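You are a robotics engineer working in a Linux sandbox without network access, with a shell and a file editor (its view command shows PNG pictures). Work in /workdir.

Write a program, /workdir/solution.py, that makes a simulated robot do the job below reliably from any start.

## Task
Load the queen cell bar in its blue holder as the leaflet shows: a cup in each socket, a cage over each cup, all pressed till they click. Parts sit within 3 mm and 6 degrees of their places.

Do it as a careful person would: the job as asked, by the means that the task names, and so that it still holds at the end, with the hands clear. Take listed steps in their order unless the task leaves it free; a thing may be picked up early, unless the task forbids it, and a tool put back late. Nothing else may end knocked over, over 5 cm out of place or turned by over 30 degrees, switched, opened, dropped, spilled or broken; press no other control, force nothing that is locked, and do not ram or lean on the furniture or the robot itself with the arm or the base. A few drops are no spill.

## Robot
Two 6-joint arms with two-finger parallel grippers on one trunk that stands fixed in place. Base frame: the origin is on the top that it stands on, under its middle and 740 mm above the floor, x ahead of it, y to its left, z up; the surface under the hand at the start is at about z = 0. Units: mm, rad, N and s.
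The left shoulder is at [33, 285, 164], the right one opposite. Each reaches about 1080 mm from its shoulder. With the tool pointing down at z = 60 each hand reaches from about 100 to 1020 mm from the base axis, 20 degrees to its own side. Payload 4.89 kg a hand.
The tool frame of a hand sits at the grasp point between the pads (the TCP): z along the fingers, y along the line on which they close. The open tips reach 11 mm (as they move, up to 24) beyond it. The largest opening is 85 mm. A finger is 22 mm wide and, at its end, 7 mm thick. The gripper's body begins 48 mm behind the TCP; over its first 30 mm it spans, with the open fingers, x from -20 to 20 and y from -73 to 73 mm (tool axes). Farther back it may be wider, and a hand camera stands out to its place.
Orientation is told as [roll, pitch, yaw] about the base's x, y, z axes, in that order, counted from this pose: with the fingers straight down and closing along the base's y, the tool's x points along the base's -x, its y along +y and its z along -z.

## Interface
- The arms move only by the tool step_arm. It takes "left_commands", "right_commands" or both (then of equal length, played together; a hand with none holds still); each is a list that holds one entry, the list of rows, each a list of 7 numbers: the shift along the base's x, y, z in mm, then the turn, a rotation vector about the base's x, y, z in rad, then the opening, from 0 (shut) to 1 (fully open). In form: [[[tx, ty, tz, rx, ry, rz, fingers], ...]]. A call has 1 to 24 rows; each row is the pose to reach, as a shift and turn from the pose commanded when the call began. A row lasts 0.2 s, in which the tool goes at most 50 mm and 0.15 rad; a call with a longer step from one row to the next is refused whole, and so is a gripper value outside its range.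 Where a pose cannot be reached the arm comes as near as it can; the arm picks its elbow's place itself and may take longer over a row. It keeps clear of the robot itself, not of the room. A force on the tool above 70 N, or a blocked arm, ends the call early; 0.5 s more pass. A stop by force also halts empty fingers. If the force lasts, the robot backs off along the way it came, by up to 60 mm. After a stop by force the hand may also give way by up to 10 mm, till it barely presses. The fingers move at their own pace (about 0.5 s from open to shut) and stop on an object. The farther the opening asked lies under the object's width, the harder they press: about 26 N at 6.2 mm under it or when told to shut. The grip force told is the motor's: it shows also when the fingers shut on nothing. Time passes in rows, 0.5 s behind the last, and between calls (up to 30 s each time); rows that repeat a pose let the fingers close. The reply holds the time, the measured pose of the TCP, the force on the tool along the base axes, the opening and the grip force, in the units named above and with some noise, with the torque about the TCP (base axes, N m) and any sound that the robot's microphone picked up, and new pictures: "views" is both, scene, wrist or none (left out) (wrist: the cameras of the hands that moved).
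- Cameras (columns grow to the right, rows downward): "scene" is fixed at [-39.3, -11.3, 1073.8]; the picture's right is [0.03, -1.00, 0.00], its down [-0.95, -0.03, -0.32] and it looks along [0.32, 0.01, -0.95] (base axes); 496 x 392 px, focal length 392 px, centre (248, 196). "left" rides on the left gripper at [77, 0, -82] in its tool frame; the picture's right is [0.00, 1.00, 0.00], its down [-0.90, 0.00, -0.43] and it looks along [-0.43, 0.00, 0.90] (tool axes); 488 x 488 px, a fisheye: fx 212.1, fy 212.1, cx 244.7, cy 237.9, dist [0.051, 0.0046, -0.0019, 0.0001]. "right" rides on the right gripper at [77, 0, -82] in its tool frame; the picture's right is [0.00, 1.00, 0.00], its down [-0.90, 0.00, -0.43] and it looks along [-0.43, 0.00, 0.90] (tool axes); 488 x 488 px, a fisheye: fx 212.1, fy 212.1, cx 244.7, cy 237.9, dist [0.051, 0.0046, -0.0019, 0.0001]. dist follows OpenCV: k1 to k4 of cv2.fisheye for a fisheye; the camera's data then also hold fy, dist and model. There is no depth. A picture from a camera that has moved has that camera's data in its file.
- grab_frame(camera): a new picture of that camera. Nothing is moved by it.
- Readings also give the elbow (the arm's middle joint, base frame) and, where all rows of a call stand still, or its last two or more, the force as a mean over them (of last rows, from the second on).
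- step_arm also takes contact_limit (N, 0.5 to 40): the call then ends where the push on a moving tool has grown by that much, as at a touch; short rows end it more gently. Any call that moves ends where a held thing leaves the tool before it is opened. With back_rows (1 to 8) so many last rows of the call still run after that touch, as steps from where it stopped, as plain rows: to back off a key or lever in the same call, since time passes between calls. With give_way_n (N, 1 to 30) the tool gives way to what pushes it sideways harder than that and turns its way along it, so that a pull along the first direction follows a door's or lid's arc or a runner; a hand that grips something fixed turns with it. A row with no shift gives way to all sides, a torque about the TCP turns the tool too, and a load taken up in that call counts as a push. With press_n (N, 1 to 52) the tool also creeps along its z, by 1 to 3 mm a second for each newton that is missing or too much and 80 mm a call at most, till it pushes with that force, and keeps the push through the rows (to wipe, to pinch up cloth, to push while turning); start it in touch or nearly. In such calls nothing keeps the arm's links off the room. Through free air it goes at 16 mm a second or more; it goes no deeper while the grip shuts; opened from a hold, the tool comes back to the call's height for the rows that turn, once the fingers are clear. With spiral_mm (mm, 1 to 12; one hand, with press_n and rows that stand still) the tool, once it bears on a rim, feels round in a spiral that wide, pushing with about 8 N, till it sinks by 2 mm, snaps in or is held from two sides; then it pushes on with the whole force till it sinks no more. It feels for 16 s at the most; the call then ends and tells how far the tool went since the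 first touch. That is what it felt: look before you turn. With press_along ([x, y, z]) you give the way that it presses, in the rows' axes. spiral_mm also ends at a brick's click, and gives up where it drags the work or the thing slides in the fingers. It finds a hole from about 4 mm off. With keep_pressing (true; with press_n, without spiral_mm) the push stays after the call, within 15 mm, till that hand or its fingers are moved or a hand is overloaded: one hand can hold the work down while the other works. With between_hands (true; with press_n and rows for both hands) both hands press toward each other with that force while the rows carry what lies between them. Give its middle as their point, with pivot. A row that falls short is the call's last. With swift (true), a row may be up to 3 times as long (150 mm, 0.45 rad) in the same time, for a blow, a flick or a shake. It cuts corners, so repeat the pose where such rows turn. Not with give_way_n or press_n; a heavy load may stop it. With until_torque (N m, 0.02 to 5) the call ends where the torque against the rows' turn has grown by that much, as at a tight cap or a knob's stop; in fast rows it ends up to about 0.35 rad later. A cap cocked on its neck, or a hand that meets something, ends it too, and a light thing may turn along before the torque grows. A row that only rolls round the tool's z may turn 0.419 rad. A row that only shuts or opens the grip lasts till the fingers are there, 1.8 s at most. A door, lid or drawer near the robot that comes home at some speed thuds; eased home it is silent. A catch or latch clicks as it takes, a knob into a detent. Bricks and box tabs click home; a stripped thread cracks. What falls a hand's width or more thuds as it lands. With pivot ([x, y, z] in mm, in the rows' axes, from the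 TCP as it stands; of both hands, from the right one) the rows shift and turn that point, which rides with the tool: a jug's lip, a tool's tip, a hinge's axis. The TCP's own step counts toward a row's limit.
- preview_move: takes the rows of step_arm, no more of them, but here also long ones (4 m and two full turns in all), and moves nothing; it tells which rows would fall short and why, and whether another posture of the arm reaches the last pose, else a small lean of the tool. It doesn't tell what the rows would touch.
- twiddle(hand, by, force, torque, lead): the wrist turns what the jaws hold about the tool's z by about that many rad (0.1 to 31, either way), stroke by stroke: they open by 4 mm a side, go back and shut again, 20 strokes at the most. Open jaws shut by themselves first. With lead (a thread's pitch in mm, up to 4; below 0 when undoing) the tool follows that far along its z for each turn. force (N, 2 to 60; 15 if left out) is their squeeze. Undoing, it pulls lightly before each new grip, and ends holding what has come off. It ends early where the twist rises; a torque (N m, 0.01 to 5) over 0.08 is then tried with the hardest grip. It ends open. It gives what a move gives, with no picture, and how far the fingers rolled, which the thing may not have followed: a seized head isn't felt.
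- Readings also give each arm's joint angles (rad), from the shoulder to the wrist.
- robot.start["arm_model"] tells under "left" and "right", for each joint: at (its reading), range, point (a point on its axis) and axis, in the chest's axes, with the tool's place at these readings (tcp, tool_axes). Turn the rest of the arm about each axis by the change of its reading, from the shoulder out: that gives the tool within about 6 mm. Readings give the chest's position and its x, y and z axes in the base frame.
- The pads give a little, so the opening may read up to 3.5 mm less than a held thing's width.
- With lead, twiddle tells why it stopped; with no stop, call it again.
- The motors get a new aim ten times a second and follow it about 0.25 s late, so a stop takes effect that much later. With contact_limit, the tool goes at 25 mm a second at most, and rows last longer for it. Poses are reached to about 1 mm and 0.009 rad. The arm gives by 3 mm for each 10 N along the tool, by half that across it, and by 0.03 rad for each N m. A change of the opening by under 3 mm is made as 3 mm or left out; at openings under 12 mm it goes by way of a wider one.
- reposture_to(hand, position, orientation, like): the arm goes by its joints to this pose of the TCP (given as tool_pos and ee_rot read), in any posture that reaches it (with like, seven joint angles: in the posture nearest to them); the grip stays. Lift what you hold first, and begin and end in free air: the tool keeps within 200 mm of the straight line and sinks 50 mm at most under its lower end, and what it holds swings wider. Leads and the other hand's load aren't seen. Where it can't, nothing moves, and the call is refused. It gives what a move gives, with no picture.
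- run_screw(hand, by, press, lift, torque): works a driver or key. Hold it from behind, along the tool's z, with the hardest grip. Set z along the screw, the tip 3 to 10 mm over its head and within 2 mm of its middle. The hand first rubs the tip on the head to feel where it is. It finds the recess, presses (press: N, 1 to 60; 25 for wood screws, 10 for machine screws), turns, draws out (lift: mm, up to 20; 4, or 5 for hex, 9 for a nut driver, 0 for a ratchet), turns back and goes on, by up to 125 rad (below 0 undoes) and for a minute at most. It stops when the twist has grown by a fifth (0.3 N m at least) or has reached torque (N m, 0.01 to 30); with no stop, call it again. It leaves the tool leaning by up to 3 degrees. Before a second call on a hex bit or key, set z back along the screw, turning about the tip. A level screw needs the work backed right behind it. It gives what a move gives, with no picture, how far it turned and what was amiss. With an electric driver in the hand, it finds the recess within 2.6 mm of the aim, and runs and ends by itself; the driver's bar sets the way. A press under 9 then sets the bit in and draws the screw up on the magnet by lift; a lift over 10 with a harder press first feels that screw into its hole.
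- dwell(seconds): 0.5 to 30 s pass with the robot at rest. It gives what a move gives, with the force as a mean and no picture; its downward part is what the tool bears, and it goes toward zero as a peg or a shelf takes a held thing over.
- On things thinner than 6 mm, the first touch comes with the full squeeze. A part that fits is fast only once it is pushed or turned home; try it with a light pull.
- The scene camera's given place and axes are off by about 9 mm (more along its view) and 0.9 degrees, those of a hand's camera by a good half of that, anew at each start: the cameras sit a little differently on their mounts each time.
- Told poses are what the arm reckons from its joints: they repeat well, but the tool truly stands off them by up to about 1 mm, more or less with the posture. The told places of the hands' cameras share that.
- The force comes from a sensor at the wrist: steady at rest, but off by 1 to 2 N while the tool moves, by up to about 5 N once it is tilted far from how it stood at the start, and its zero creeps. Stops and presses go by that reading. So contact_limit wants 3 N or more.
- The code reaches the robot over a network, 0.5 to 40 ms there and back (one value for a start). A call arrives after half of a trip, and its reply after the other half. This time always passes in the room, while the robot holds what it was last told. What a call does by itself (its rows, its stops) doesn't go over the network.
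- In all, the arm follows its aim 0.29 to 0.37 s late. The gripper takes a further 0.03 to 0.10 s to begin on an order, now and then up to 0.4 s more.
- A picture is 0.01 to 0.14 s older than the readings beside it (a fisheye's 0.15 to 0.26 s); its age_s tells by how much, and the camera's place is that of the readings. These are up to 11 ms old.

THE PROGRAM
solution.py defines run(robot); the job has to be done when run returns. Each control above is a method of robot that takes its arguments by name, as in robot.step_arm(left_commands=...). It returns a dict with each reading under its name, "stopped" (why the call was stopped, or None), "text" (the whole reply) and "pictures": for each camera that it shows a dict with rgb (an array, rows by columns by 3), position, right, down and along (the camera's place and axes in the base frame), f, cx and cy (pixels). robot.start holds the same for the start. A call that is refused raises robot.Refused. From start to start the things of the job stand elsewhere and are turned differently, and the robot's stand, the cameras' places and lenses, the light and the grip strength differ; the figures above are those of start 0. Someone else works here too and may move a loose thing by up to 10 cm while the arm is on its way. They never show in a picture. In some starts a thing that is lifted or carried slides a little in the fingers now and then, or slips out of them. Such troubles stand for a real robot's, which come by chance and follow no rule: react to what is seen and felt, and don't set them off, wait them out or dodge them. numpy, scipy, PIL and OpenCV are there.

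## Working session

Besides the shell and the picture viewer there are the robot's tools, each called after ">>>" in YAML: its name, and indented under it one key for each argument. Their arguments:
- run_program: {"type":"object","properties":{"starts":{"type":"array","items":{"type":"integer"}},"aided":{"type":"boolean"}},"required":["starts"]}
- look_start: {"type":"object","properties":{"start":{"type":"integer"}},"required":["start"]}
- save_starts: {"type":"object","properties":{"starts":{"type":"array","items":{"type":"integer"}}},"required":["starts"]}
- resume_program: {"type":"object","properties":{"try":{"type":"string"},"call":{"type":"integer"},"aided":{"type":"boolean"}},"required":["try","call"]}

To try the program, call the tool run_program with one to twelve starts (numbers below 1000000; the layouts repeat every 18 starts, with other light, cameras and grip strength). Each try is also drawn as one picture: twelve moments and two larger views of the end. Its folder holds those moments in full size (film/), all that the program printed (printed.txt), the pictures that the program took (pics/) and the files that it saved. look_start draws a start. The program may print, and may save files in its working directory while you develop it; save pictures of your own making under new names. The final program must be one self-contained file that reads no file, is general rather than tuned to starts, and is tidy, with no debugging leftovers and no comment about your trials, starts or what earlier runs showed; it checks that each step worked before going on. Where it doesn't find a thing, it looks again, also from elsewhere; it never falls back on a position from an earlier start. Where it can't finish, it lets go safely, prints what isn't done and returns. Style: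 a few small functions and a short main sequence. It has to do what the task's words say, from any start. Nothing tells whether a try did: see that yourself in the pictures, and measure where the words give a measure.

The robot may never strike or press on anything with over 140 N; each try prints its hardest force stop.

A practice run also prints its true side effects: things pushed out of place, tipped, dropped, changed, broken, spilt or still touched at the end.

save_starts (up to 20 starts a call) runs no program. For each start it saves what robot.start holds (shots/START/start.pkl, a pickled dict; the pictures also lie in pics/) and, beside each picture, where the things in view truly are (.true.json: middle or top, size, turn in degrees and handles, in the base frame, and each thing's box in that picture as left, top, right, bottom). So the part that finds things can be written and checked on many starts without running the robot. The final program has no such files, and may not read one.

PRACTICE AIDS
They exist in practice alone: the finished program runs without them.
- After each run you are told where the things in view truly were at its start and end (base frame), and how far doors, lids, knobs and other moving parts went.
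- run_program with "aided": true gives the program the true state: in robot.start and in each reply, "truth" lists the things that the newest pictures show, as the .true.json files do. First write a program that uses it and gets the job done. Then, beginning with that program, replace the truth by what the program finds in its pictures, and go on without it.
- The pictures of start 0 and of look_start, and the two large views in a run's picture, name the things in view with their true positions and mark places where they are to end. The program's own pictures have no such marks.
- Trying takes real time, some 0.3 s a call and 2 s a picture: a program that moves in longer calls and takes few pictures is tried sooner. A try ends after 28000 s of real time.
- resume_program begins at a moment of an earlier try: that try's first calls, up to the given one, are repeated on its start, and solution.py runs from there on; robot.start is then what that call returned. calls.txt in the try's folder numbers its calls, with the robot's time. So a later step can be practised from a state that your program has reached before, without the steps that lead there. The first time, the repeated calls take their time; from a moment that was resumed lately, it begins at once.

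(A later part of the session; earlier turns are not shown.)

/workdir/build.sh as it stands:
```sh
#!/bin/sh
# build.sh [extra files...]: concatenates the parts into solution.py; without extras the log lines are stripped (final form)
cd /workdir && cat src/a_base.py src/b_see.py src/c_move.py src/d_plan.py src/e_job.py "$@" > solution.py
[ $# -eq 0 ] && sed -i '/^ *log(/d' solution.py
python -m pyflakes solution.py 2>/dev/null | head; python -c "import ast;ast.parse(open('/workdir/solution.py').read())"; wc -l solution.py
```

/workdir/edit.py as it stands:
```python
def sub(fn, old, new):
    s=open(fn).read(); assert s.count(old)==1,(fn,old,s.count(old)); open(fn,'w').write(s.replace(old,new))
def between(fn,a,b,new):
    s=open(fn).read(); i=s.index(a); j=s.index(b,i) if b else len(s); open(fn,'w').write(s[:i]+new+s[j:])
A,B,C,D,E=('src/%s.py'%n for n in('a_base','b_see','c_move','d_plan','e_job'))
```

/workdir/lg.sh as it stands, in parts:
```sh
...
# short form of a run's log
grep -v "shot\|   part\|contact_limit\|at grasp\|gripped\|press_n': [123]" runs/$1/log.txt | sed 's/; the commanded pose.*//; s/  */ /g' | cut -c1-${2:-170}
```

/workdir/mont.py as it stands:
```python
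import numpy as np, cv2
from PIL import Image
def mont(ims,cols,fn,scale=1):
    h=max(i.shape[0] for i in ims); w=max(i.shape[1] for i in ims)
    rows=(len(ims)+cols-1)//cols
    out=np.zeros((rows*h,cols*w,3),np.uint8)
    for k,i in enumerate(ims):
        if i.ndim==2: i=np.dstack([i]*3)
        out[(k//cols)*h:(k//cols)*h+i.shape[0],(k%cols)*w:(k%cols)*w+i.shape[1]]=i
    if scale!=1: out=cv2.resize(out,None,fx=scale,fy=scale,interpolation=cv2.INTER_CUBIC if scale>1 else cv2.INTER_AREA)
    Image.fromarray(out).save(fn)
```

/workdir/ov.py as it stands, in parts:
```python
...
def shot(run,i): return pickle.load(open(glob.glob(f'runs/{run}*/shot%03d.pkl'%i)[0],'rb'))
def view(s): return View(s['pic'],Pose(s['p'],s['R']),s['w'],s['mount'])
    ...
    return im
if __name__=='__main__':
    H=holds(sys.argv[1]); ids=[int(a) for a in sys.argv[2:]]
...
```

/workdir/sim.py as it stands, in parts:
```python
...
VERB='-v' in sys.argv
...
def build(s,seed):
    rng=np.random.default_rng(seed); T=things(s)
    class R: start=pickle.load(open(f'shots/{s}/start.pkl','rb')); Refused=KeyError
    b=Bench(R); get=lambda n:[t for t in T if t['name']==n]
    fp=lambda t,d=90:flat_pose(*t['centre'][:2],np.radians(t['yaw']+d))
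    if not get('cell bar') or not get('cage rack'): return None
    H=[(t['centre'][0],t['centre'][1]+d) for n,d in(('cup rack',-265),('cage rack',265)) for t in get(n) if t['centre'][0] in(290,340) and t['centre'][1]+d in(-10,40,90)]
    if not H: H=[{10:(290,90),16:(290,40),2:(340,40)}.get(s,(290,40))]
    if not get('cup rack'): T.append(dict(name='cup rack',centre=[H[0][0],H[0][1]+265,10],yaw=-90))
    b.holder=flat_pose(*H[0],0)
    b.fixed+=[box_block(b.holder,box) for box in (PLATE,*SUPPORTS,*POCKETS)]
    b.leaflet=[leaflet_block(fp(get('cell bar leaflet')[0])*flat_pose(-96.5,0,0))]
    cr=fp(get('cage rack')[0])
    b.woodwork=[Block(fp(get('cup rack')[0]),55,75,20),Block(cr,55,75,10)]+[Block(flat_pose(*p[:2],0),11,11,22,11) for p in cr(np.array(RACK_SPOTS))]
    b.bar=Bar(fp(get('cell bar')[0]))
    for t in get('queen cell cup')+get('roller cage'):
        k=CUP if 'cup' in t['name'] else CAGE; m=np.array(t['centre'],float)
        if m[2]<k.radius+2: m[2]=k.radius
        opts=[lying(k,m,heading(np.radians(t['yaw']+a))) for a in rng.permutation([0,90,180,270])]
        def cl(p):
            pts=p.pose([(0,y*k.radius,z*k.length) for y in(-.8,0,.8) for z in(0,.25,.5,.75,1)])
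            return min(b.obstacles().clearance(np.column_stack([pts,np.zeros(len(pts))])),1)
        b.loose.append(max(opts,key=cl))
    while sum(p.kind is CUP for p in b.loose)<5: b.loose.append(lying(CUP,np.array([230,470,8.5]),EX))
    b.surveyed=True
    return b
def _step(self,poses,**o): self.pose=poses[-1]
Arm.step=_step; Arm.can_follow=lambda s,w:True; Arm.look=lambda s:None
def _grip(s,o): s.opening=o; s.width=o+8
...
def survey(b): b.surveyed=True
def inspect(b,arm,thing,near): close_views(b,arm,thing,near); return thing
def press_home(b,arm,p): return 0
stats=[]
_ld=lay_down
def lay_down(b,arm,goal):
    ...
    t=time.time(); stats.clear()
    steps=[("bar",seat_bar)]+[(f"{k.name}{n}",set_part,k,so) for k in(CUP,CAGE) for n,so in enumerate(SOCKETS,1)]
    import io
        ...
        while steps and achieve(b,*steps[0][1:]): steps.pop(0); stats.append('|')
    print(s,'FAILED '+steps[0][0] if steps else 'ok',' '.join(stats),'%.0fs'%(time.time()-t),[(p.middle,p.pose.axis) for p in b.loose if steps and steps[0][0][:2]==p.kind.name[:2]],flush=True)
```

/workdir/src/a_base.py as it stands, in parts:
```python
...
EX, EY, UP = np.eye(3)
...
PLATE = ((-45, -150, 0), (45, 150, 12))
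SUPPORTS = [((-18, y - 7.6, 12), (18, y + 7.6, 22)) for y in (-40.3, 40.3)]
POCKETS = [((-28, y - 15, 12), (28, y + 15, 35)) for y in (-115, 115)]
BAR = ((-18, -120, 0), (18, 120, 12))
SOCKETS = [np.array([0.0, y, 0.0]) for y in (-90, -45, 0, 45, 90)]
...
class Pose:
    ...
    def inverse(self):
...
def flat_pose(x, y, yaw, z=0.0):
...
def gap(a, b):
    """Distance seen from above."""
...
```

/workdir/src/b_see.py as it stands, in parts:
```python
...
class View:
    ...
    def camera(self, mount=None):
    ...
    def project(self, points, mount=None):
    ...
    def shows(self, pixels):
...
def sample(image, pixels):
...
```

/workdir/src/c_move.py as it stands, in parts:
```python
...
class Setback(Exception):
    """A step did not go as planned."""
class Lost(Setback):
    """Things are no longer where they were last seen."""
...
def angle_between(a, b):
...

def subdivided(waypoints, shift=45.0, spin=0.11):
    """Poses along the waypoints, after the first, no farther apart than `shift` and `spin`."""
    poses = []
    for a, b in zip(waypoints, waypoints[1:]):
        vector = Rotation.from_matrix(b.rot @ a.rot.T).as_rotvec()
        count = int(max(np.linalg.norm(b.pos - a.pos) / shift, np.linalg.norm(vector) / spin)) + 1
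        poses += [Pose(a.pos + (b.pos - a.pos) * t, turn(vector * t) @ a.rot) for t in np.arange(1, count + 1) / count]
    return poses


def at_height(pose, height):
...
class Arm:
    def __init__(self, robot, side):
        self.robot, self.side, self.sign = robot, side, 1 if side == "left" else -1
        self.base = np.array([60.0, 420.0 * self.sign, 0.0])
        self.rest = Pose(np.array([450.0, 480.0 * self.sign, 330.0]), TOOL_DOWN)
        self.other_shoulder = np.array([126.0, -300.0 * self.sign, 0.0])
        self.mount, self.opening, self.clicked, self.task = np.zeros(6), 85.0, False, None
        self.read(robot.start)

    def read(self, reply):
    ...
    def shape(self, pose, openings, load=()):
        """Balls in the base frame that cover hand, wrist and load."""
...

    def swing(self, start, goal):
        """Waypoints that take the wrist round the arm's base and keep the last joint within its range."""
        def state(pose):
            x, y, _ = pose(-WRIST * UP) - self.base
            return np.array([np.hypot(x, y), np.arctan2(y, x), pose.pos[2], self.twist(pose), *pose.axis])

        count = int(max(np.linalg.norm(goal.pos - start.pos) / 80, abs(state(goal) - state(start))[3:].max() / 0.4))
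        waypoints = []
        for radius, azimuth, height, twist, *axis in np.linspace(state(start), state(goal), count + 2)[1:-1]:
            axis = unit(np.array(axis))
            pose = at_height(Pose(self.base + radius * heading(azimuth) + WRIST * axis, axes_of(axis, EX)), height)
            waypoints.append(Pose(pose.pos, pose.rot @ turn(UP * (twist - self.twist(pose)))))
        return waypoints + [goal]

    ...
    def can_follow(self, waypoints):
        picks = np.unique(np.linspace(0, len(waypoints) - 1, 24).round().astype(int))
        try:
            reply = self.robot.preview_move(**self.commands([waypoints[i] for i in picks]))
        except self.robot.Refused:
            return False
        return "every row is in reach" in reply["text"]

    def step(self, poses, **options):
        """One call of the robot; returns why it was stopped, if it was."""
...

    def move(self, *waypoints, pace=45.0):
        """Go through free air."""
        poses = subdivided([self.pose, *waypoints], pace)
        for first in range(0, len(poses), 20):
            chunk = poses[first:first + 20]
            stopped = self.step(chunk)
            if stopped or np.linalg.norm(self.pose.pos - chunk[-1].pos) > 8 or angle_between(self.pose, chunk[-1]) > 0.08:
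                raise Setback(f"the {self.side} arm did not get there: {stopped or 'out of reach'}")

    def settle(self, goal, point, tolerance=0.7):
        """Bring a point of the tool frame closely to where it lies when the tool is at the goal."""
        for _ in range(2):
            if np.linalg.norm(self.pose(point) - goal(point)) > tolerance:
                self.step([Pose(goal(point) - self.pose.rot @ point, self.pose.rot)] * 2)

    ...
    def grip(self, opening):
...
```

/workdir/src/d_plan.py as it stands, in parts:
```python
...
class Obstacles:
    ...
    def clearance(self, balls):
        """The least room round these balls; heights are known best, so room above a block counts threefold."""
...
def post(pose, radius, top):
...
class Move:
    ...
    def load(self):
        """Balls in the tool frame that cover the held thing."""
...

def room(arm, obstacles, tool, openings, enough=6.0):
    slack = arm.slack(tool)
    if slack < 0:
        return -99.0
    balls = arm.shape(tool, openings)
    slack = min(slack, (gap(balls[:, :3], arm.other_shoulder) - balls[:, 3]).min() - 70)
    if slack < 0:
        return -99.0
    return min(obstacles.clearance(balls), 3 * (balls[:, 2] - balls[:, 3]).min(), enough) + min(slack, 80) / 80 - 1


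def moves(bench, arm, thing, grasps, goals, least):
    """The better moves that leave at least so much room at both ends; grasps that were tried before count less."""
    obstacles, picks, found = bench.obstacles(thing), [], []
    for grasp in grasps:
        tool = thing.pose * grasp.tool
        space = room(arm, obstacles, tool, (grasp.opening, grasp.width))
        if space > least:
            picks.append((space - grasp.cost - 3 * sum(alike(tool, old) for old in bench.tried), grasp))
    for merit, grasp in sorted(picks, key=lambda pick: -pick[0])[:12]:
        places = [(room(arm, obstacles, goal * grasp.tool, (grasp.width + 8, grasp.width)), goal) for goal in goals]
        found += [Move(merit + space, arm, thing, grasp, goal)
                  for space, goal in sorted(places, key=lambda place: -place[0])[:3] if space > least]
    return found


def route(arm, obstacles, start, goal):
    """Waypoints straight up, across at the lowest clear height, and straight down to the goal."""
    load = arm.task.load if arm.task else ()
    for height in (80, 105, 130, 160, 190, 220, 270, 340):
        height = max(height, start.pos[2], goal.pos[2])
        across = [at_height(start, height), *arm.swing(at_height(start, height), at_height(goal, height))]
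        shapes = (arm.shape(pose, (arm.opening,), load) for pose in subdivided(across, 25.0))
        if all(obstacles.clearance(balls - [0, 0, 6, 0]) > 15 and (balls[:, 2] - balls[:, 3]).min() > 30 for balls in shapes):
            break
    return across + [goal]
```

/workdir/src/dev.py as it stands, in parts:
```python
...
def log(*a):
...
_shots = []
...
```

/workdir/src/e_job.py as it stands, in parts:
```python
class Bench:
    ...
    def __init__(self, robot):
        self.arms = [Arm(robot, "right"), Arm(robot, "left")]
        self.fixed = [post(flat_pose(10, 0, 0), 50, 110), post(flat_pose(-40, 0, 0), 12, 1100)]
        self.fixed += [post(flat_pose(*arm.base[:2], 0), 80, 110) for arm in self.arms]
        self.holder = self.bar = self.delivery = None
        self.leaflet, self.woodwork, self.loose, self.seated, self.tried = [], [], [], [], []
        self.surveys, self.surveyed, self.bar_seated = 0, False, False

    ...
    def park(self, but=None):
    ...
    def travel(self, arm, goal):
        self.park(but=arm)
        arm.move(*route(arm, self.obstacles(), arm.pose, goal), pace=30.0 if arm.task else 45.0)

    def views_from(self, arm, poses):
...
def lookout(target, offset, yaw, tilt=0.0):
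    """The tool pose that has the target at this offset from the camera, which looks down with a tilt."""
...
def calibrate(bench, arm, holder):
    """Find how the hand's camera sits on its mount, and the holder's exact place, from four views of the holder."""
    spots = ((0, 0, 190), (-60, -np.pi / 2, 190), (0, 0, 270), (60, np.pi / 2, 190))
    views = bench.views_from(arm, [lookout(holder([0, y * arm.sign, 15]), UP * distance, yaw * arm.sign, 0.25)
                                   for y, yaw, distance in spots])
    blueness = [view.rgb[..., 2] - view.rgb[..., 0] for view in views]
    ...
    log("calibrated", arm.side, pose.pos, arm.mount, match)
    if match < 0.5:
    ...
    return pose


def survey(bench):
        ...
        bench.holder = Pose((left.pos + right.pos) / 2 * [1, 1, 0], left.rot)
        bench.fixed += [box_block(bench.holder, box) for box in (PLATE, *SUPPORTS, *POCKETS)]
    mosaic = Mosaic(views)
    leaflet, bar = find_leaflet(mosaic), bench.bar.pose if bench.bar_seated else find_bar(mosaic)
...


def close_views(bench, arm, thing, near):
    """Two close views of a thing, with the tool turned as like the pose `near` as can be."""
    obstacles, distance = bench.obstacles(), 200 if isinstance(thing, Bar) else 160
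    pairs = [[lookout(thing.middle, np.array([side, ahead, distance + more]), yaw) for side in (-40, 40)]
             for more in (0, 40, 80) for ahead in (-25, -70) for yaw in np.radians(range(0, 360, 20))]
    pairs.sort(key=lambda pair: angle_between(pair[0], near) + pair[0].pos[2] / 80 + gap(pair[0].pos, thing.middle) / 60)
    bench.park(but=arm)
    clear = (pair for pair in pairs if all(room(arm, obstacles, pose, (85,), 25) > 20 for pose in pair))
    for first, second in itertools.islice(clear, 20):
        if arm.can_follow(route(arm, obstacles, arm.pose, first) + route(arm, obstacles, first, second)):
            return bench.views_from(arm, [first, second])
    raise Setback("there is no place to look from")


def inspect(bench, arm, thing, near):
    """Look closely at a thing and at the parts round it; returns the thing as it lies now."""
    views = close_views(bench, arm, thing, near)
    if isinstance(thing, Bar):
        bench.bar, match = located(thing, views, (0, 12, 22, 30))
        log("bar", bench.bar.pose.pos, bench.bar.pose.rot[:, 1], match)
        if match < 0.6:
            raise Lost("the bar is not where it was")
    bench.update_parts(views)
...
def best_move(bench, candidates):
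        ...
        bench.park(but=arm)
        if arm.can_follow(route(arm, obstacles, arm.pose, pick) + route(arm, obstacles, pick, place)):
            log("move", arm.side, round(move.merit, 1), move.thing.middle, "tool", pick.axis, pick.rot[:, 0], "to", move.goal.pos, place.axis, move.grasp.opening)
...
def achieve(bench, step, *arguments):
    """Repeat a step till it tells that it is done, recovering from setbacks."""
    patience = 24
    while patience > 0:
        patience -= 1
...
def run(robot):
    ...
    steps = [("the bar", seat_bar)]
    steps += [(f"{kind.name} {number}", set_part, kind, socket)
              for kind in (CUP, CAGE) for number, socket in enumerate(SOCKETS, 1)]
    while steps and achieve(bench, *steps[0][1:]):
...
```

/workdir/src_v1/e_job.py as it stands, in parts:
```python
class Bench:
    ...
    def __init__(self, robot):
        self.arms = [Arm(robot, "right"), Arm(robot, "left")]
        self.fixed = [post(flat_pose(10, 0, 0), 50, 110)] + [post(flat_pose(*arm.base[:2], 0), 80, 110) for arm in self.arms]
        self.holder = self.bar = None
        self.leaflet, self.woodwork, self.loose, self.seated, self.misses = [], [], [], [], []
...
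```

```bash
cd /workdir; grep -l "leant on" runs/020*/log.txt; python moved.py runs/020*; echo; grep -n -B14 -A6 -m1 "SETBACK" runs/020_start124/log.txt | sed 's/  */ /g; s/; the commanded pose.*//' | cut -c1-260
```

```text
runs/020_start124/log.txt
runs/020_start117 cell bar [400. 179.  12.] 97.0 -> [403. 180.  12.] 102.0 between 033 and 034 right [ 487. -330.  218.] prev ('right', array([331., 196., 104.]))

104- gripped 16.8
105- #176 t341 {'contact_limit': 7} [304.3, 101.8, 70.1] F [-1.3, -0.7, 2.1] w 16.8 ["stopped in row 11 (left hand): the force on the tool changed by as much as was asked
106- down [-0.12 -0.13 1.94]
107- #180 t350 {'contact_limit': 5} [290.5, 89.7, 109.1] F [-0.3, 0.2, 0.3] w 0.0 []
108- #181 t354 {'contact_limit': 4} [290.5, 89.7, 96.3] F [-0.1, -0.1, 1.0] w 0.0 ["stopped in row 16 (left hand): the force on the tool changed by as much as was asked
109- top [ 0.27 -0.29 1.06] False
110- #182 t356 {'press_n': 24} [290.6, 89.2, 94.7] F [-5.3, 3.2, 25.2] w 0.0 ['heard: snap']
111- #184 t359 {'contact_limit': 4} [290.4, 89.6, 95.1] F [-0.4, -0.5, 0.4] w 0.0 ["stopped in row 6 (left hand): the force on the tool changed by as much as was asked
112- top [ 0.17 -0.39 -0.14] True
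113-DONE cup 3
114-move left 9.7 [108.67 147.83 8.5 ] tool [-0.5 0.41 -0.77] [-0.59 0.49 0.64] to [290.16 134.91 38. ] [-0.38 -0.66 -0.64] 31.0
115- shot 28 left [179.4 140.1 61.2] cpu 48
116- shot 29 left [127.9 79.3 61.4] cpu 48
117- part cup [106.93 149.43 8.96] [-0.78 0.63 -0.03] 0.97
118:SETBACK on a closer look there is no room for the fingers
119-move left 10.6 [106.88 149.46 8.5 ] tool [-0.29 0.24 -0.93] [-0.72 0.58 0.37] to [206.5 100. 9.5] [-0.37 0. -0.93] 31.0
120- shot 30 left [178. 142.4 62.6] cpu 51
121- shot 31 left [125.7 80.9 60.8] cpu 51
122- part cup [106.69 149.17 9.76] [-0.78 0.63 -0.06] 0.96
123-move left 10.6 [106.57 149.29 8.5 ] tool [-0.29 0.24 -0.93] [-0.72 0.59 0.37] to [206.5 100. 9.5] [-0.37 0. -0.93] 31.0
124- #205 t382 {'contact_limit': 5} [107.1, 149.5, 32.7] F [-0.2, -1.5, -0.7] w 31.3 []
```

```bash
cd /workdir; for f in runs/020*/log.txt; do awk -v f=$f '/^move/{m=$0} /left the tool/{print substr(f,15,3), m; print "     ", $0}' $f | sed 's/  */ /g; s/; the commanded pose.*//; s/F \[.*\] w/w/; s/tool \[.*\] \[.*\] to/to/; s/: the held.*//' | cut -c1-200; done
```

```text
108 move left 9.7 [457.28 372.26 8.5 ] to [339.78 135.44 38. ] [-0.38 -0.66 -0.64] 31.0
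 #276 t524 {} [457.9, 358.9, 104.4] w 8.6 ['stopped in row 7 (left hand)
108 move left 10.4 [516.29 453.01 8.5 ] to [339.78 135.44 38. ] [-0.38 -0.66 -0.64] 31.0
 #323 t619 {} [493.9, 415.1, 104.5] w 8.6 ['stopped in row 6 (left hand)
108 move left 11.2 [481.19 379.04 8.5 ] to [474.29 211.75 9.5 ] [ 0. 0. -1.] 31.0
 #368 t710 {} [467.3, 242.8, 130.0] w 8.6 ['heard: thud', 'stopped in row 18 (left hand)
108 move right 9.6 [ 169.3 -256.81 13.75] to [339.86 90.44 37. ] [-0.13 -0.75 -0.64] 41.5
 #576 t1109 {} [262.1, -104.1, 190.7] w 19.5 ['heard: thud', 'stopped in row 20 (right hand)
117 move right 10.4 [259.48 9.96 25.8 ] to [ 433. -336.18 14.75] [-0.19 0.32 -0.93] 41.5
 #69 t133 {} [284.0, -12.3, 130.2] w 19.6 ['stopped in row 5 (right hand)
117 move right 12.0 [400.09 179.42 12.49] to [289.99 -9.73 22. ] [-0. -0. -1.] 54
 #181 t362 {} [391.8, 166.0, 104.4] w 28.3 ['stopped in row 4 (right hand)
120 move right 8.7 [ 358.15 -381.59 13.75] to [339.63 80.23 36.98] [-0.15 -0.84 -0.53] 35.5
 #432 t839 {} [442.5, -243.7, 190.1] w 19.3 ['heard: thud', 'stopped in row 16 (right hand)
123 move right 10.2 [413.3 84.28 8.5 ] to [ 289.9 -100.14 38.01] [-0.13 -0.75 -0.64] 31.0
 #162 t306 {} [383.0, 52.1, 104.2] w 8.4 ['stopped in row 10 (right hand)
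123 move left 9.6 [148.59 220.5 8.5 ] to [204.29 153.25 9.5 ] [-0.58 -0.33 -0.74] 31.0
 #372 t689 {} [196.1, 147.2, 79.6] w 9.3 ['stopped in row 16 (left hand)
125 move right 4.5 [320.07 -42.29 22. ] to [ 429.29 -238.25 9.5 ] [-0.32 0.19 -0.93] 24.0
 #86 t170 {} [409.8, -226.8, 61.5] w 9.4 ['stopped in row 13 (right hand)
```

```bash
cd /workdir; grep -n -B10 -A4 -m1 "blocked\|leant\|force on the tool above\|stops so far" runs/020_start124/log.txt | sed 's/  */ /g; s/; the commanded pose.*//' | cut -c1-260; echo; grep -n -A14 "#432" runs/020_start120/log.txt | cut -c1-150; python - <<'E'
import pickle,glob
for f in sorted(glob.glob('/workdir/runs/020_start120/shot*.pkl'))[52:66]:
    s=pickle.load(open(f,'rb')); print(f[-7:-4],[t['centre'] for t in s['truth'] if t['name']=='roller cage' and t['centre'][2]<60])
E
```

```text
164- #281 t511 {'contact_limit': 7} [299.3, 197.0, 70.8] F [-0.2, 0.6, 3.5] w 17.2 ["stopped in row 10 (left hand): the force on the tool changed by as much as was asked
165- down [-0.33 0.8 2.68]
166- #285 t521 {'contact_limit': 5} [290.4, 179.9, 109.0] F [-0.3, -0.4, 0.4] w 0.0 []
167- #286 t525 {'contact_limit': 4} [290.5, 179.7, 96.2] F [0.4, -0.2, 0.6] w 0.0 ["stopped in row 15 (left hand): the force on the tool changed by as much as was asked
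168- top [ 0.18 -0.33 0.96] False
169- #287 t527 {'press_n': 24} [291.1, 179.4, 94.6] F [-2.3, -0.1, 24.9] w 0.0 ['heard: snap']
170- #289 t529 {'contact_limit': 4} [290.9, 179.6, 94.9] F [-0.4, -0.1, 0.6] w 0.0 ["stopped in row 4 (left hand): the force on the tool changed by as much as was asked
171- top [ 0.59 -0.26 -0.34] True
172-DONE cup 5
173-move right 11.3 [ 511.14 -293.14 13.75] tool [ 0.51 0.39 -0.77] [-0.61 -0.46 -0.64] to [289.85 -0.09 37. ] [-0.38 -0.66 -0.64] 41.5
174: #295 t541 {} [549.6, -233.4, 291.6] F [-0.4, 0.5, 1.2] w 85.3 ['the right wrist leant on something, up to 59 N', 'stopped in row 12 (right hand): the force on the tool passed its limit at 70 N (the readings are from after the stop)
175-SETBACK the right arm did not get there: stopped in row 12 (right hand): the force on the tool passed its limit at 70 N (the readings are from after the stop)
176-move right 11.3 [ 511.14 -293.14 13.75] tool [ 0.51 0.39 -0.77] [-0.61 -0.46 -0.64] to [289.85 -0.09 37. ] [-0.38 -0.66 -0.64] 41.5
177- #298 t544 {} [544.2, -233.9, 273.7] F [-0.3, 0.2, 0.8] w 85.3 ['the right wrist leant on something, up to 70 N', 'stopped in row 5 (right hand): the arm was blocked
178-SETBACK the right arm did not get there: stopped in row 5 (right hand): the arm was blocked

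267:  #432 t839 {} [442.5, -243.7, 190.1] F [0.4, -1.1, -0.8] w 19.3 ['heard: thud', 'stopped in row 16 (right hand): the held thing left the tool; th
268-SETBACK the thing slipped out of the fingers
269-  #433 t843 {} [487.3, -330.4, 217.8] F [0.1, 0.3, -0.1] w 84.8 ['heard: thud']
270-  shot 48 right [ 487.3 -330.3  217.8] cpu 77
271-  shot 49 right [ 310.  -329.7  218. ] cpu 77
272-  shot 50 right [266.5 -89.9 218.2] cpu 77
273-  shot 51 right [487.1 -90.  217.9] cpu 77
274-  shot 52 left [487.3 379.7 217.7] cpu 77
275-  shot 53 left [309.8 380.4 218. ] cpu 77
276-  shot 54 left [267.  139.6 218.3] cpu 77
277-  shot 55 left [487.1 139.9 218. ] cpu 77
278-surveyed 0 bar [339.74  -9.77  22.  ] leaflet [ 518. -108.    0.] [(array([ 340., -274.]), 10), (array([342., 254.]), 20), (array([340.9 , 561.73]
279-  #461 t902 {'contact_limit': 5} [340.2, 80.9, 147.0] F [-0.2, -0.4, 0.2] w 0.0 []
280-  #462 t906 {'contact_limit': 4} [339.7, 80.9, 129.4] F [-0.5, 0.2, 0.3] w 0.0 []
281-  top [-0.02  0.72 -3.81] False
052 [[343.0, -520.0, -726.0]]
053 [[343.0, -520.0, -726.0]]
054 [[343.0, -520.0, -726.0]]
055 [[343.0, -520.0, -726.0]]
056 [[343.0, -520.0, -726.0]]
057 [[343.0, -520.0, -726.0]]
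058 [[343.0, -520.0, -726.0]]
059 [[343.0, -520.0, -726.0]]
060 [[343.0, -520.0, -726.0]]
061 [[343.0, -520.0, -726.0]]
062 [[343.0, -520.0, -726.0]]
063 [[343.0, -520.0, -726.0]]
064 [[343.0, -520.0, -726.0]]
065 [[343.0, -520.0, -726.0]]
```

```bash
cd /workdir; ls runs/020_start124 runs/020_start124/film | grep -v shot | tr '\n' ' '; sed -n 290,300p runs/020_start124/calls.txt | cut -c1-300; python - <<'E'
from PIL import Image
im=Image.open('/workdir/runs/020_start124/film.png'); print(im.size)
E
```

```text
runs/020_start124: calls.txt film film.png log.txt pics printed.txt solution.py  runs/020_start124/film: 00_0s.png 01_27s.png 02_53s.png 03_77s.png 04_131s.png 05_167s.png 06_213s.png 07_266s.png 08_331s.png 09_413s.png 10_509s.png 11_606s.png 290 530.4 s step_arm
291 535.2 s step_arm
292 538.0 s step_arm
293 538.1 s preview_move
294 538.1 s preview_move
295 541.4 s step_arm
296 541.6 s preview_move
297 541.6 s preview_move
298 543.8 s step_arm
299 544.0 s preview_move
300 544.0 s preview_move
(1280, 1000)
```

View /workdir/runs/020_start124/film.png

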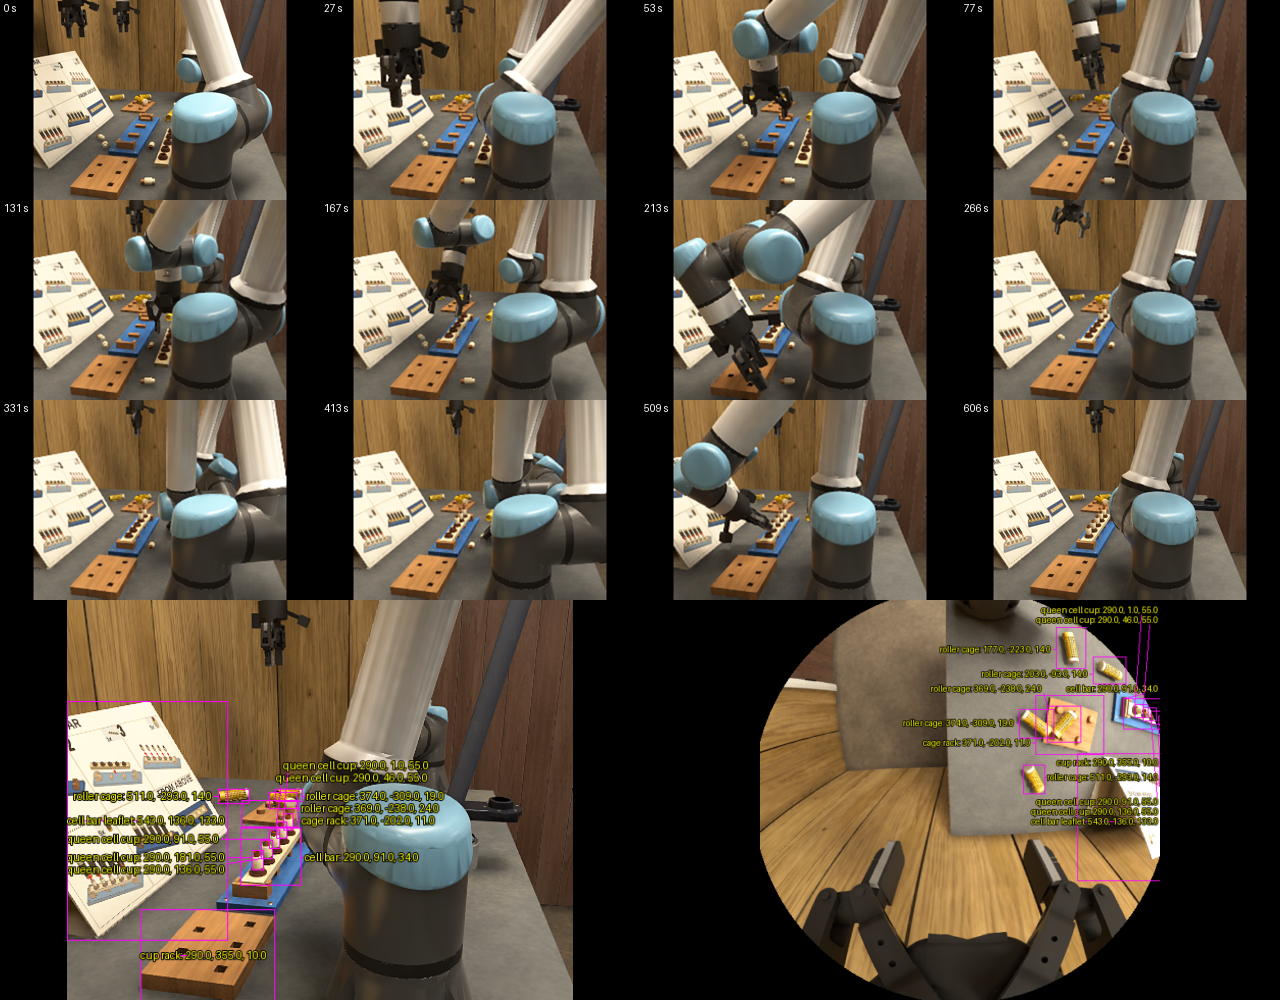

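```bash
cd /workdir; cat > t_wall.py <<'E'
import sys; sys.argv=['x']
exec(open('ov.py').read().split("if __name__")[0])
ims=[]
for run in ['020_start124','020_start118','020_start120','020_start122']:
    V=[view(shot(run,i)) for i in range(8)]
    for v in V: v.mount=[shot(run,k) for k in range(8,20) if shot(run,k)['side']==('left' if v.tool.pos[1]>0 else 'right')][-1]['mount']
    xs=np.arange(850,-100,-3.); ys=np.arange(900,-750,-3.)
    P=np.stack(np.broadcast_arrays(xs[:,None],ys[None],0.),-1)
    best=np.full(P.shape[:2],99.); img=np.zeros((*P.shape[:2],3))
    for v in V:
        px=v.project(P); e=v.camera().pos; s=np.where(v.shows(px),gap(P,e),999)/10
        m=s<best; img[m]=sample(v.rgb,px)[m]; best=np.minimum(best,s)
    img=img.clip(0,255).astype(np.uint8).copy()
    for x in range(0,850,100): cv2.line(img,(0,int((850-x)/3)),(12,int((850-x)/3)),(255,0,0)); cv2.putText(img,str(x),(14,int((850-x)/3)+4),0,.35,(255,0,0))
    for y in range(-700,900,100): cv2.line(img,(int((900-y)/3),305),(int((900-y)/3),317),(255,0,0)); cv2.putText(img,str(y//100),(int((900-y)/3)-5,300),0,.35,(255,0,0))
    ims.append(img); print(run,[(t['centre'],t['size'],t['yaw']) for i in range(8) for t in shot(run,i)['truth'] if 'leaflet' in t['name']][:1])
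mont(ims,2,'v/a.png',1.3)
E
python t_wall.py; grep -B9 -A1 "fingers met" runs/020_start108/log.txt | sed 's/  */ /g; s/; the commanded pose.*//' | cut -c1-200;  grep -B5 "there: out of reach" runs/020_start117/log.txt | sed 's/  */ /g; s/; the commanded pose.*//' | cut -c1-300
```

```text
020_start124 [([543.0, 136.0, 133.0], [420.0, 193.0, 265.0], -92.0)]
020_start118 [([532.0, 69.0, 133.0], [420.0, 193.0, 265.0], -84.0)]
020_start120 [([616.0, -111.0, 133.0], [420.0, 193.0, 265.0], -92.0)]
020_start122 [([605.0, 165.0, 133.0], [420.0, 193.0, 265.0], -96.0)]
 #420 t814 {'contact_limit': 4} [339.7, 135.4, 95.0] F [0.2, -0.5, 0.5] w 0.0 ["stopped in row 5 (left hand): the force on the tool changed by as much as was asked
 top [-0.01 0.02 -0.23] True
DONE cup 4
move left 5.3 [325.04 259.76 8.5 ] tool [ 0. -0. -1.] [ 0.55 -0.84 0. ] to [468.25 310.71 9.5 ] [ 0. 0. -1.] 24.0
 shot 74 left [319.5 330.3 62.2] cpu 150
 shot 75 left [389.1 291. 60.5] cpu 150
 part cup [325.27 260.45 10.82] [ 0.53 -0.85 -0.02] 0.86
move left 6.2 [325.06 260.36 8.5 ] tool [ 0. -0. -1.] [ 0.52 -0.85 0. ] to [468.25 310.71 9.5 ] [ 0. 0. -1.] 24.0
 #432 t832 {'contact_limit': 5} [326.1, 261.3, 42.4] F [1.0, -0.8, 0.4] w 23.8 ["stopped in row 9 (left hand): the force on the tool changed by as much as was asked
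SETBACK the fingers met something on the way down
 shot 76 right [ 487.2 -329.6 218.3] cpu 152
 part cage [ 212.54 -182.02 13.7 ] [ 0.22 -0.97 -0.03] 0.9
move right 10.2 [267.11 -95.67 24.9 ] tool [-0.01 0. -1. ] [-1. 0.01 0.01] to [208. -66.18 14.75] [ 0. 0. -1.] 41.5
 #128 t256 {'contact_limit': 5} [245.4, -94.9, 41.0] F [-0.7, 0.0, 0.4] w 41.6 []
 at grasp [-0.92 0.36 -0.14]
 gripped 27.2
SETBACK the right arm did not get there: out of reach
```

View /workdir/v/a.png

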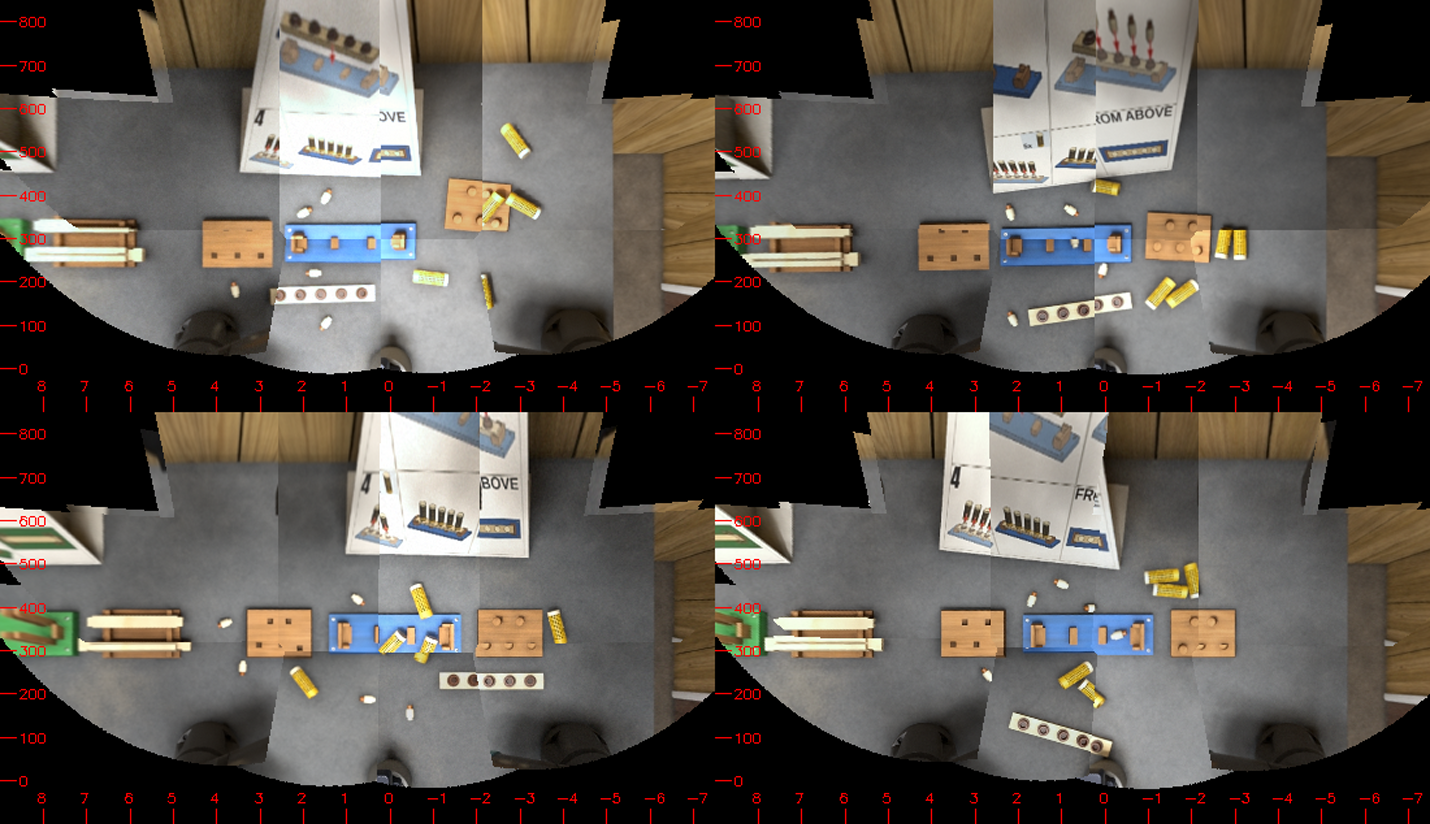

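```bash
cd /workdir; python - <<'E'
exec(open('edit.py').read())
sub(A,'''BAR = ((-18''','''NEXT_STATION = ((140, 660, 0), (400, 1200, 280))
WALL = 385.0
BAR = ((-18''')
sub(C,'''        self.other_shoulder = np.array([126.0, -300.0 * self.sign, 0.0])
''','''        self.wall = np.inf
''')
sub(C,'''    def swing(self''','''    def side_room(self, balls):
        """The room between these balls and the wall, the camera's pole and the other arm's shoulder."""
        poles = ((np.array([-40, 0, 0]), 12), (np.array([126, -300 * self.sign, 0]), 70))
        rooms = [self.wall - balls[:, 0]] + [gap(balls[:, :3], place) - radius for place, radius in poles]
        return (np.array(rooms) - balls[:, 3]).min(1)

    def swing(self''')
sub(C,'''        picks = np.unique(''','''        if any(self.side_room(self.shape(pose, (self.opening,)))[0] < -3 for pose in waypoints):
            return False
        picks = np.unique(''')
between(C,'    def move(self','    def settle','''    def move(self, *waypoints, pace=45.0):
        """Go through free air; if that fails, go back a little along the way."""
        poses = [self.pose] + subdivided([self.pose, *waypoints], pace)
        for first in range(1, len(poses), 20):
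            chunk = poses[first:first + 20]
            stopped = self.step(chunk)
            if stopped or distance(self.pose, chunk[-1]) > 16:
                reached = np.argmin([distance(self.pose, pose) for pose in poses[:first + 20]])
                self.step(subdivided([self.pose, *poses[reached::-1][:4]], 20.0)[:24])
                raise Setback(f"the {self.side} arm did not get there: {stopped or 'out of reach'}")

''')
sub(C,'''def subdivided(''','''def distance(a, b):
    """How far two poses lie apart, a turn counting like the shift of a point 150 mm away."""
    return np.linalg.norm(a.pos - b.pos) + 150 * angle_between(a, b)


def subdivided(''')
between(D,'def room(','def moves','''def room(arm, obstacles, tool, openings, enough=6.0):
    slack = arm.slack(tool)
    if slack > 0:
        balls = arm.shape(tool, openings)
        slack = min(slack, *arm.side_room(balls))
    if slack <= 0:
        return -99.0
    return min(obstacles.clearance(balls), 3 * (balls[:, 2] - balls[:, 3]).min(), enough) + min(slack, 80) / 80 - 1


''')
between(D,'def route(',None,'''def route(arm, obstacles, start, goal, load=()):
    """Waypoints straight up, across and straight down to the goal. A load is carried no higher than need be."""
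    def clear_height(a, b):
        poses = [a] + subdivided([a, b], 25.0)
        balls = np.vstack([arm.shape(at_height(pose, 0), (arm.opening,), load) for pose in poses])
        height = max(30 - (balls[:, 2] - balls[:, 3]).min(), *((0,) if load else (80, start.pos[2], goal.pos[2])))
        while height < 340 and obstacles.clearance(balls + [0, 0, height - 6, 0]) < 15:
            height += 10
        return height

    way = [start, *arm.swing(start, goal)]
    heights = [start.pos[2], *(clear_height(a, b) for a, b in zip(way, way[1:])), goal.pos[2]]
    heights = np.minimum(np.maximum.accumulate(heights)[1:], np.maximum.accumulate(heights[::-1])[:0:-1])
    across = [at_height(pose, height) for pose, height in zip(way, heights)]
    return [across[0], *across, across[-1], goal]
''')
sub(E,'''        self.fixed = [post(flat_pose(10, 0, 0), 50, 110), post(flat_pose(-40, 0, 0), 12, 1100)]
        self.fixed += [post(flat_pose(*arm.base[:2], 0), 80, 110) for arm in self.arms]
''','''        self.fixed = [post(flat_pose(10, 0, 0), 50, 110)] + [post(flat_pose(*arm.base[:2], 0), 80, 110) for arm in self.arms]
''')
sub(E,'''self.tried = [], [], [], [], []''','''self.tried, self.lookouts = [], [], [], [], [], []''')
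sub(E,'''        arm.move(*route(arm, self.obstacles(), arm.pose, goal), pace=30.0 if arm.task else 45.0)''',
'''        load = arm.task.load if arm.task else ()
        arm.move(*route(arm, self.obstacles(), arm.pose, goal, load), pace=25.0 if load else 45.0)''')
sub(E,'''(PLATE, *SUPPORTS, *POCKETS)]
''','''(PLATE, *SUPPORTS, *POCKETS, NEXT_STATION)]
        for arm in bench.arms:
            arm.wall = bench.holder.pos[0] + WALL
''')
between(E,'def close_views(','def inspect','''def close_views(bench, arm, thing, near):
    """Two close views of a thing, with the tool turned like the pose `near` unless that was tried before."""
    def awkwardness(pair):
        tool = pair[0]
        repeats = sum(distance(tool, old) < 150 for old in bench.lookouts)
        return angle_between(tool, near) + tool.pos[2] / 80 + gap(tool.pos, thing.middle) / 60 + repeats

    obstacles, nearest = bench.obstacles(), 200 if isinstance(thing, Bar) else 160
    pairs = [[lookout(thing.middle, np.array([side, ahead, nearest + more]), yaw) for side in (-40, 40)]
             for more in (0, 40, 80) for ahead in (-25, -70) for yaw in np.radians(range(0, 360, 20))]
    pairs.sort(key=awkwardness)
    bench.park(but=arm)
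    arm.opening = 85.0
    clear = (pair for pair in pairs if all(room(arm, obstacles, pose, (85,), 25) > 20 for pose in pair))
    for first, second in itertools.islice(clear, 20):
        if arm.can_follow(route(arm, obstacles, arm.pose, first) + route(arm, obstacles, first, second)):
            bench.lookouts.append(first)
            return bench.views_from(arm, [first, second])
    raise Setback("there is no place to look from")


''')
sub(E,'''        if arm.can_follow(route(arm, obstacles, arm.pose, pick) + route(arm, obstacles, pick, place)):''',
'''        arm.opening = move.grasp.opening
        if arm.can_follow(route(arm, obstacles, arm.pose, pick) + route(arm, obstacles, pick, place, move.load)):''')
sub(E,'''    patience = 24
''','''    patience, bench.lookouts = 24, []
''')
sub(E,'''    steps += [(f"{kind.name} {number}", set_part, kind, socket)
              for kind in (CUP, CAGE) for number, socket in enumerate(SOCKETS, 1)]''',
'''    steps += [(f"{kind.name} {number}", set_part, kind, socket)
              for kind, sockets in ((CUP, SOCKETS), (CAGE, SOCKETS[::-1])) for number, socket in enumerate(sockets, 1)]''')
sub(E,'''    views = bench.views_from(arm, [lookout(holder([0, y * arm.sign, 15]), UP * distance, yaw * arm.sign, 0.25)
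                                   for y, yaw, distance in spots])''','''    views = bench.views_from(arm, [lookout(holder([0, y * arm.sign, 15]), UP * depth, yaw * arm.sign, 0.25)
                                   for y, yaw, depth in spots])''')
sub('sim.py','''(PLATE,*SUPPORTS,*POCKETS)]''','''(PLATE,*SUPPORTS,*POCKETS,NEXT_STATION)]
    for a in b.arms: a.wall=b.holder.pos[0]+WALL''')
sub('sim.py','''for k in(CUP,CAGE) for n,so in enumerate(SOCKETS,1)]''','''for k,SS in((CUP,SOCKETS),(CAGE,SOCKETS[::-1])) for n,so in enumerate(SS,1)]''')
sub('sim.py','''Arm.can_follow=lambda s,w:True;''','''Arm.can_follow=lambda s,w:all(s.side_room(s.shape(p,(s.opening,)))[0]>-3 for p in w);''')
sub('sim.py','''stats=[]
''','''stats=[]; peaks=[]
_mv=Arm.move
def _move(s,*w,**k):
    if s.task and len(w)>3: peaks.append((s.task.thing.__class__.__name__=='Part' and s.task.thing.kind.name[:2] or 'bar',[int(p.pos[2]) for p in w[1:-2]]))
    _mv(s,*w,**k)
Arm.move=_move
''')
sub('sim.py','''    print(s,'FAILED''','''    if VERB: print(*peaks,sep='\\n'); peaks.clear()
    print(s,'FAILED''')
E
grep -n "distance" src/*.py | cut -c1-120; python sim.py 1 12 16 -v | grep "^(\|^1" | cut -c1-170
```

```text
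src/c_move.py:37:def distance(a, b):
src/c_move.py:156:            if stopped or distance(self.pose, chunk[-1]) > 16:
src/c_move.py:157:                reached = np.argmin([distance(self.pose, pose) for pose in poses[:first + 20]])
src/e_job.py:116:        repeats = sum(distance(tool, old) < 150 for old in bench.lookouts)
('ca', [87, 87, 87, 87, 77, 77])
('ca', [77, 77, 67, 67, 67, 57, 57])
('bar', [77, 87, 87, 87, 87])
('cu', [57, 58, 59, 61, 73, 85, 97, 98, 98, 98])
('cu', [75, 81, 101, 101])
('cu', [75, 80, 81, 89, 89])
('cu', [58, 58, 58, 58, 58, 58])
('cu', [58, 59, 61, 63, 65, 67, 98, 98, 98])
('cu', [71, 72, 72, 62, 61])
('cu', [61, 66, 69, 80, 99, 99])
('ca', [78, 106, 162, 166, 166])
('ca', [72, 72, 104, 185, 194, 196, 196])
('ca', [77, 117, 167, 168, 168])
('ca', [70, 73, 79, 79, 86, 94, 121, 165, 166, 166])
('ca', [77, 77, 57, 57])
('ca', [69, 82, 113, 157, 157, 157])
12 ok ca12 ca12 | | | | cu11 | cu10 | | | | | ca12 | 13s []
('bar', [75, 85, 85, 85, 85, 85, 85, 85, 85])
('cu', [71, 75, 89, 102, 102, 100, 100, 100])
('cu', [63, 68, 72, 92, 101, 101])
('cu', [79, 81, 81, 86, 96, 96, 96])
('cu', [118, 228, 278, 278, 278, 148, 68, 68])
('cu', [71, 76, 81, 84, 274, 274, 274, 182])
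('cu', [91, 91, 91, 81])
('cu', [58, 58, 71, 73, 86, 98, 98, 98])
('ca', [133, 152, 164, 167, 167])
('ca', [57, 57, 57, 57, 57, 57, 57, 57])
('ca', [62, 68, 76, 85, 134, 134, 185, 185, 166])
('ca', [77, 77, 57, 57, 57, 57, 57, 57])
('ca', [90, 105, 118, 118, 138, 168, 168])
('ca', [60, 60, 60])
('ca', [59, 82, 88, 136, 144, 153, 160, 165, 166, 166])
('ca', [73, 76, 76, 76, 73])
('ca', [64, 73, 85, 96, 124, 166, 166])
16 ok | | | | cu11 | cu10 | | ca12 | ca12 | ca11 | ca8 | 18s []
```

```bash
cd /workdir; (python sim.py 2 0 1 2 3 4 5 6 8 > v/s2.txt 2>&1 &  python sim.py 2 9 10 12 13 14 15 16 17 > v/s3.txt 2>&1; wait); cat v/s2.txt v/s3.txt | cut -c1-150
```

```text
0 ok cu11 | | | cu11 | cu10 | cu2 | | | | ca12 | ca11 | 14s []
1 ok cu12 | | | | cu11 | cu7 | | | ca10 | ca10 | ca7 | 16s []
2 ok ca11 | | | | cu10 | cu6 | | | | ca12 | ca12 | 12s []
3 ok cu7 | | | | | | | | | ca12 | ca10 | 11s []
4 ok ca12 | | | | cu11 | cu9 | | | | ca12 | ca12 | 15s []
5 ok cu11 | | | | | | ca12 | ca12 | ca12 | ca11 | ca11 | 20s []
6 ok ca12 | | | | | cu6 | | | | ca11 | ca9 | 11s []
8 ok | | | | | cu10 | | | | ca11 | ca11 | 9s []
9 ok ca10 ca10 | | | cu11 | cu10 | cu2 | | | | ca12 | ca11 | 18s []
10 ok cu10 | | | | cu11 | cu11 | | ca11 | ca11 | | ca7 | 19s []
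12 ok ca11 ca11 | | | | | cu9 | | | | | ca11 | 13s []
13 ok cu4 | | cu7 | cu5 | cu5 | cu3 | | ca12 | ca12 | ca10 | ca8 | 27s []
14 ok cu12 | | cu11 | cu11 | cu10 | cu8 | | | | ca10 | | 17s []
15 ok cu12 ca11 cu11 | | | | cu11 | cu11 | | | | | ca11 | 16s []
16 ok | | | | | cu10 | | ca12 | ca12 | ca11 | ca10 | 15s []
17 ok ca12 cu4 | | | | | cu11 | | | ca12 | ca9 | ca11 | 16s []
```

```bash
cd /workdir; cat > src/drop.py <<'E'

# fault injection (development only)
_rng = None
_move = Arm.move
_count = [0]
def _dropping_move(self, *waypoints, pace=45.0):
    global _rng
    if _rng is None: _rng = np.random.default_rng(int(abs(self.robot.start["pictures"]["scene"]["position"][0]) * 1000))
    if self.task and len(waypoints) > 3 and _count[0] < 2 and _rng.random() < 0.45:
        poses = subdivided([self.pose, *waypoints], pace)
        k = int(_rng.uniform(0.45, 1.0) * len(poses))
        _move(self, *poses[:k], pace=50)
        log("DROP", getattr(getattr(self.task.thing, "kind", None), "name", "bar"), self.pose.pos)
        _count[0] += 1
        self.opening, self.task = self.task.grasp.width + 16, None
        self.step(poses[k:k + 2] or [self.pose]); self.grip(self.opening)
        raise Lost("the thing slipped out of the fingers")
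    _move(self, *waypoints, pace=pace)
Arm.move = _dropping_move
_achieve = achieve
def achieve(*a):
    _count[0] = 1
    return _achieve(*a)
print = lambda *a: builtins.print(*a) if not str(a[0]).startswith("Trying") else None
E
cat >> src/dev.py <<'E'
_survey = survey
def survey(bench):
    n = len(_shots); _survey(bench)
    T = {(t["name"], tuple(t["centre"])): t for s in _shots[n:] for t in s["truth"] or [] if t["name"] in ("roller cage", "queen cell cup")}.values()
    known = bench.loose + bench.seated
    for t in T:
        if not any(p.kind.name in t["name"] and np.linalg.norm(p.middle - t["centre"]) < 6 for p in known):
            log("MISSED", t["name"], t["centre"], "tilt", t["tilt"], "holder", bench.holder.inverse()(t["centre"]), "shots", n)
    for p in bench.loose:
        if T and not any(p.kind.name in t["name"] and np.linalg.norm(p.middle - t["centre"]) < 6 for t in T):
            log("FALSE", p.kind.name, p.middle, "shots", n)
E
cat > brief.py <<'E'
import sys,glob,re
for f in sorted(glob.glob('runs/%s*/log.txt'%sys.argv[1])):
    print('==',f[5:-8]); last=None
    for l in open(f):
        l=re.sub(r'\s+',' ',l.strip()).replace('; the commanded pose is now the measured one','')
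        if l.startswith(('DROP','MISSED','FALSE','SETBACK','Traceback')) or 'leant' in l or 'pop' in l:
            if 'slipped' in l and last and last.startswith('DROP'): continue
            if l!=last: print('  ',l.replace('roller ','').replace('queen cell ','')[:int(sys.argv[2]) if sys.argv[2:] else 110])
            last=l
        elif l.startswith('DONE'): done=l
    print('   last',done)
E
./build.sh src/dev.py src/drop.py
```

```text
1377 solution.py
```

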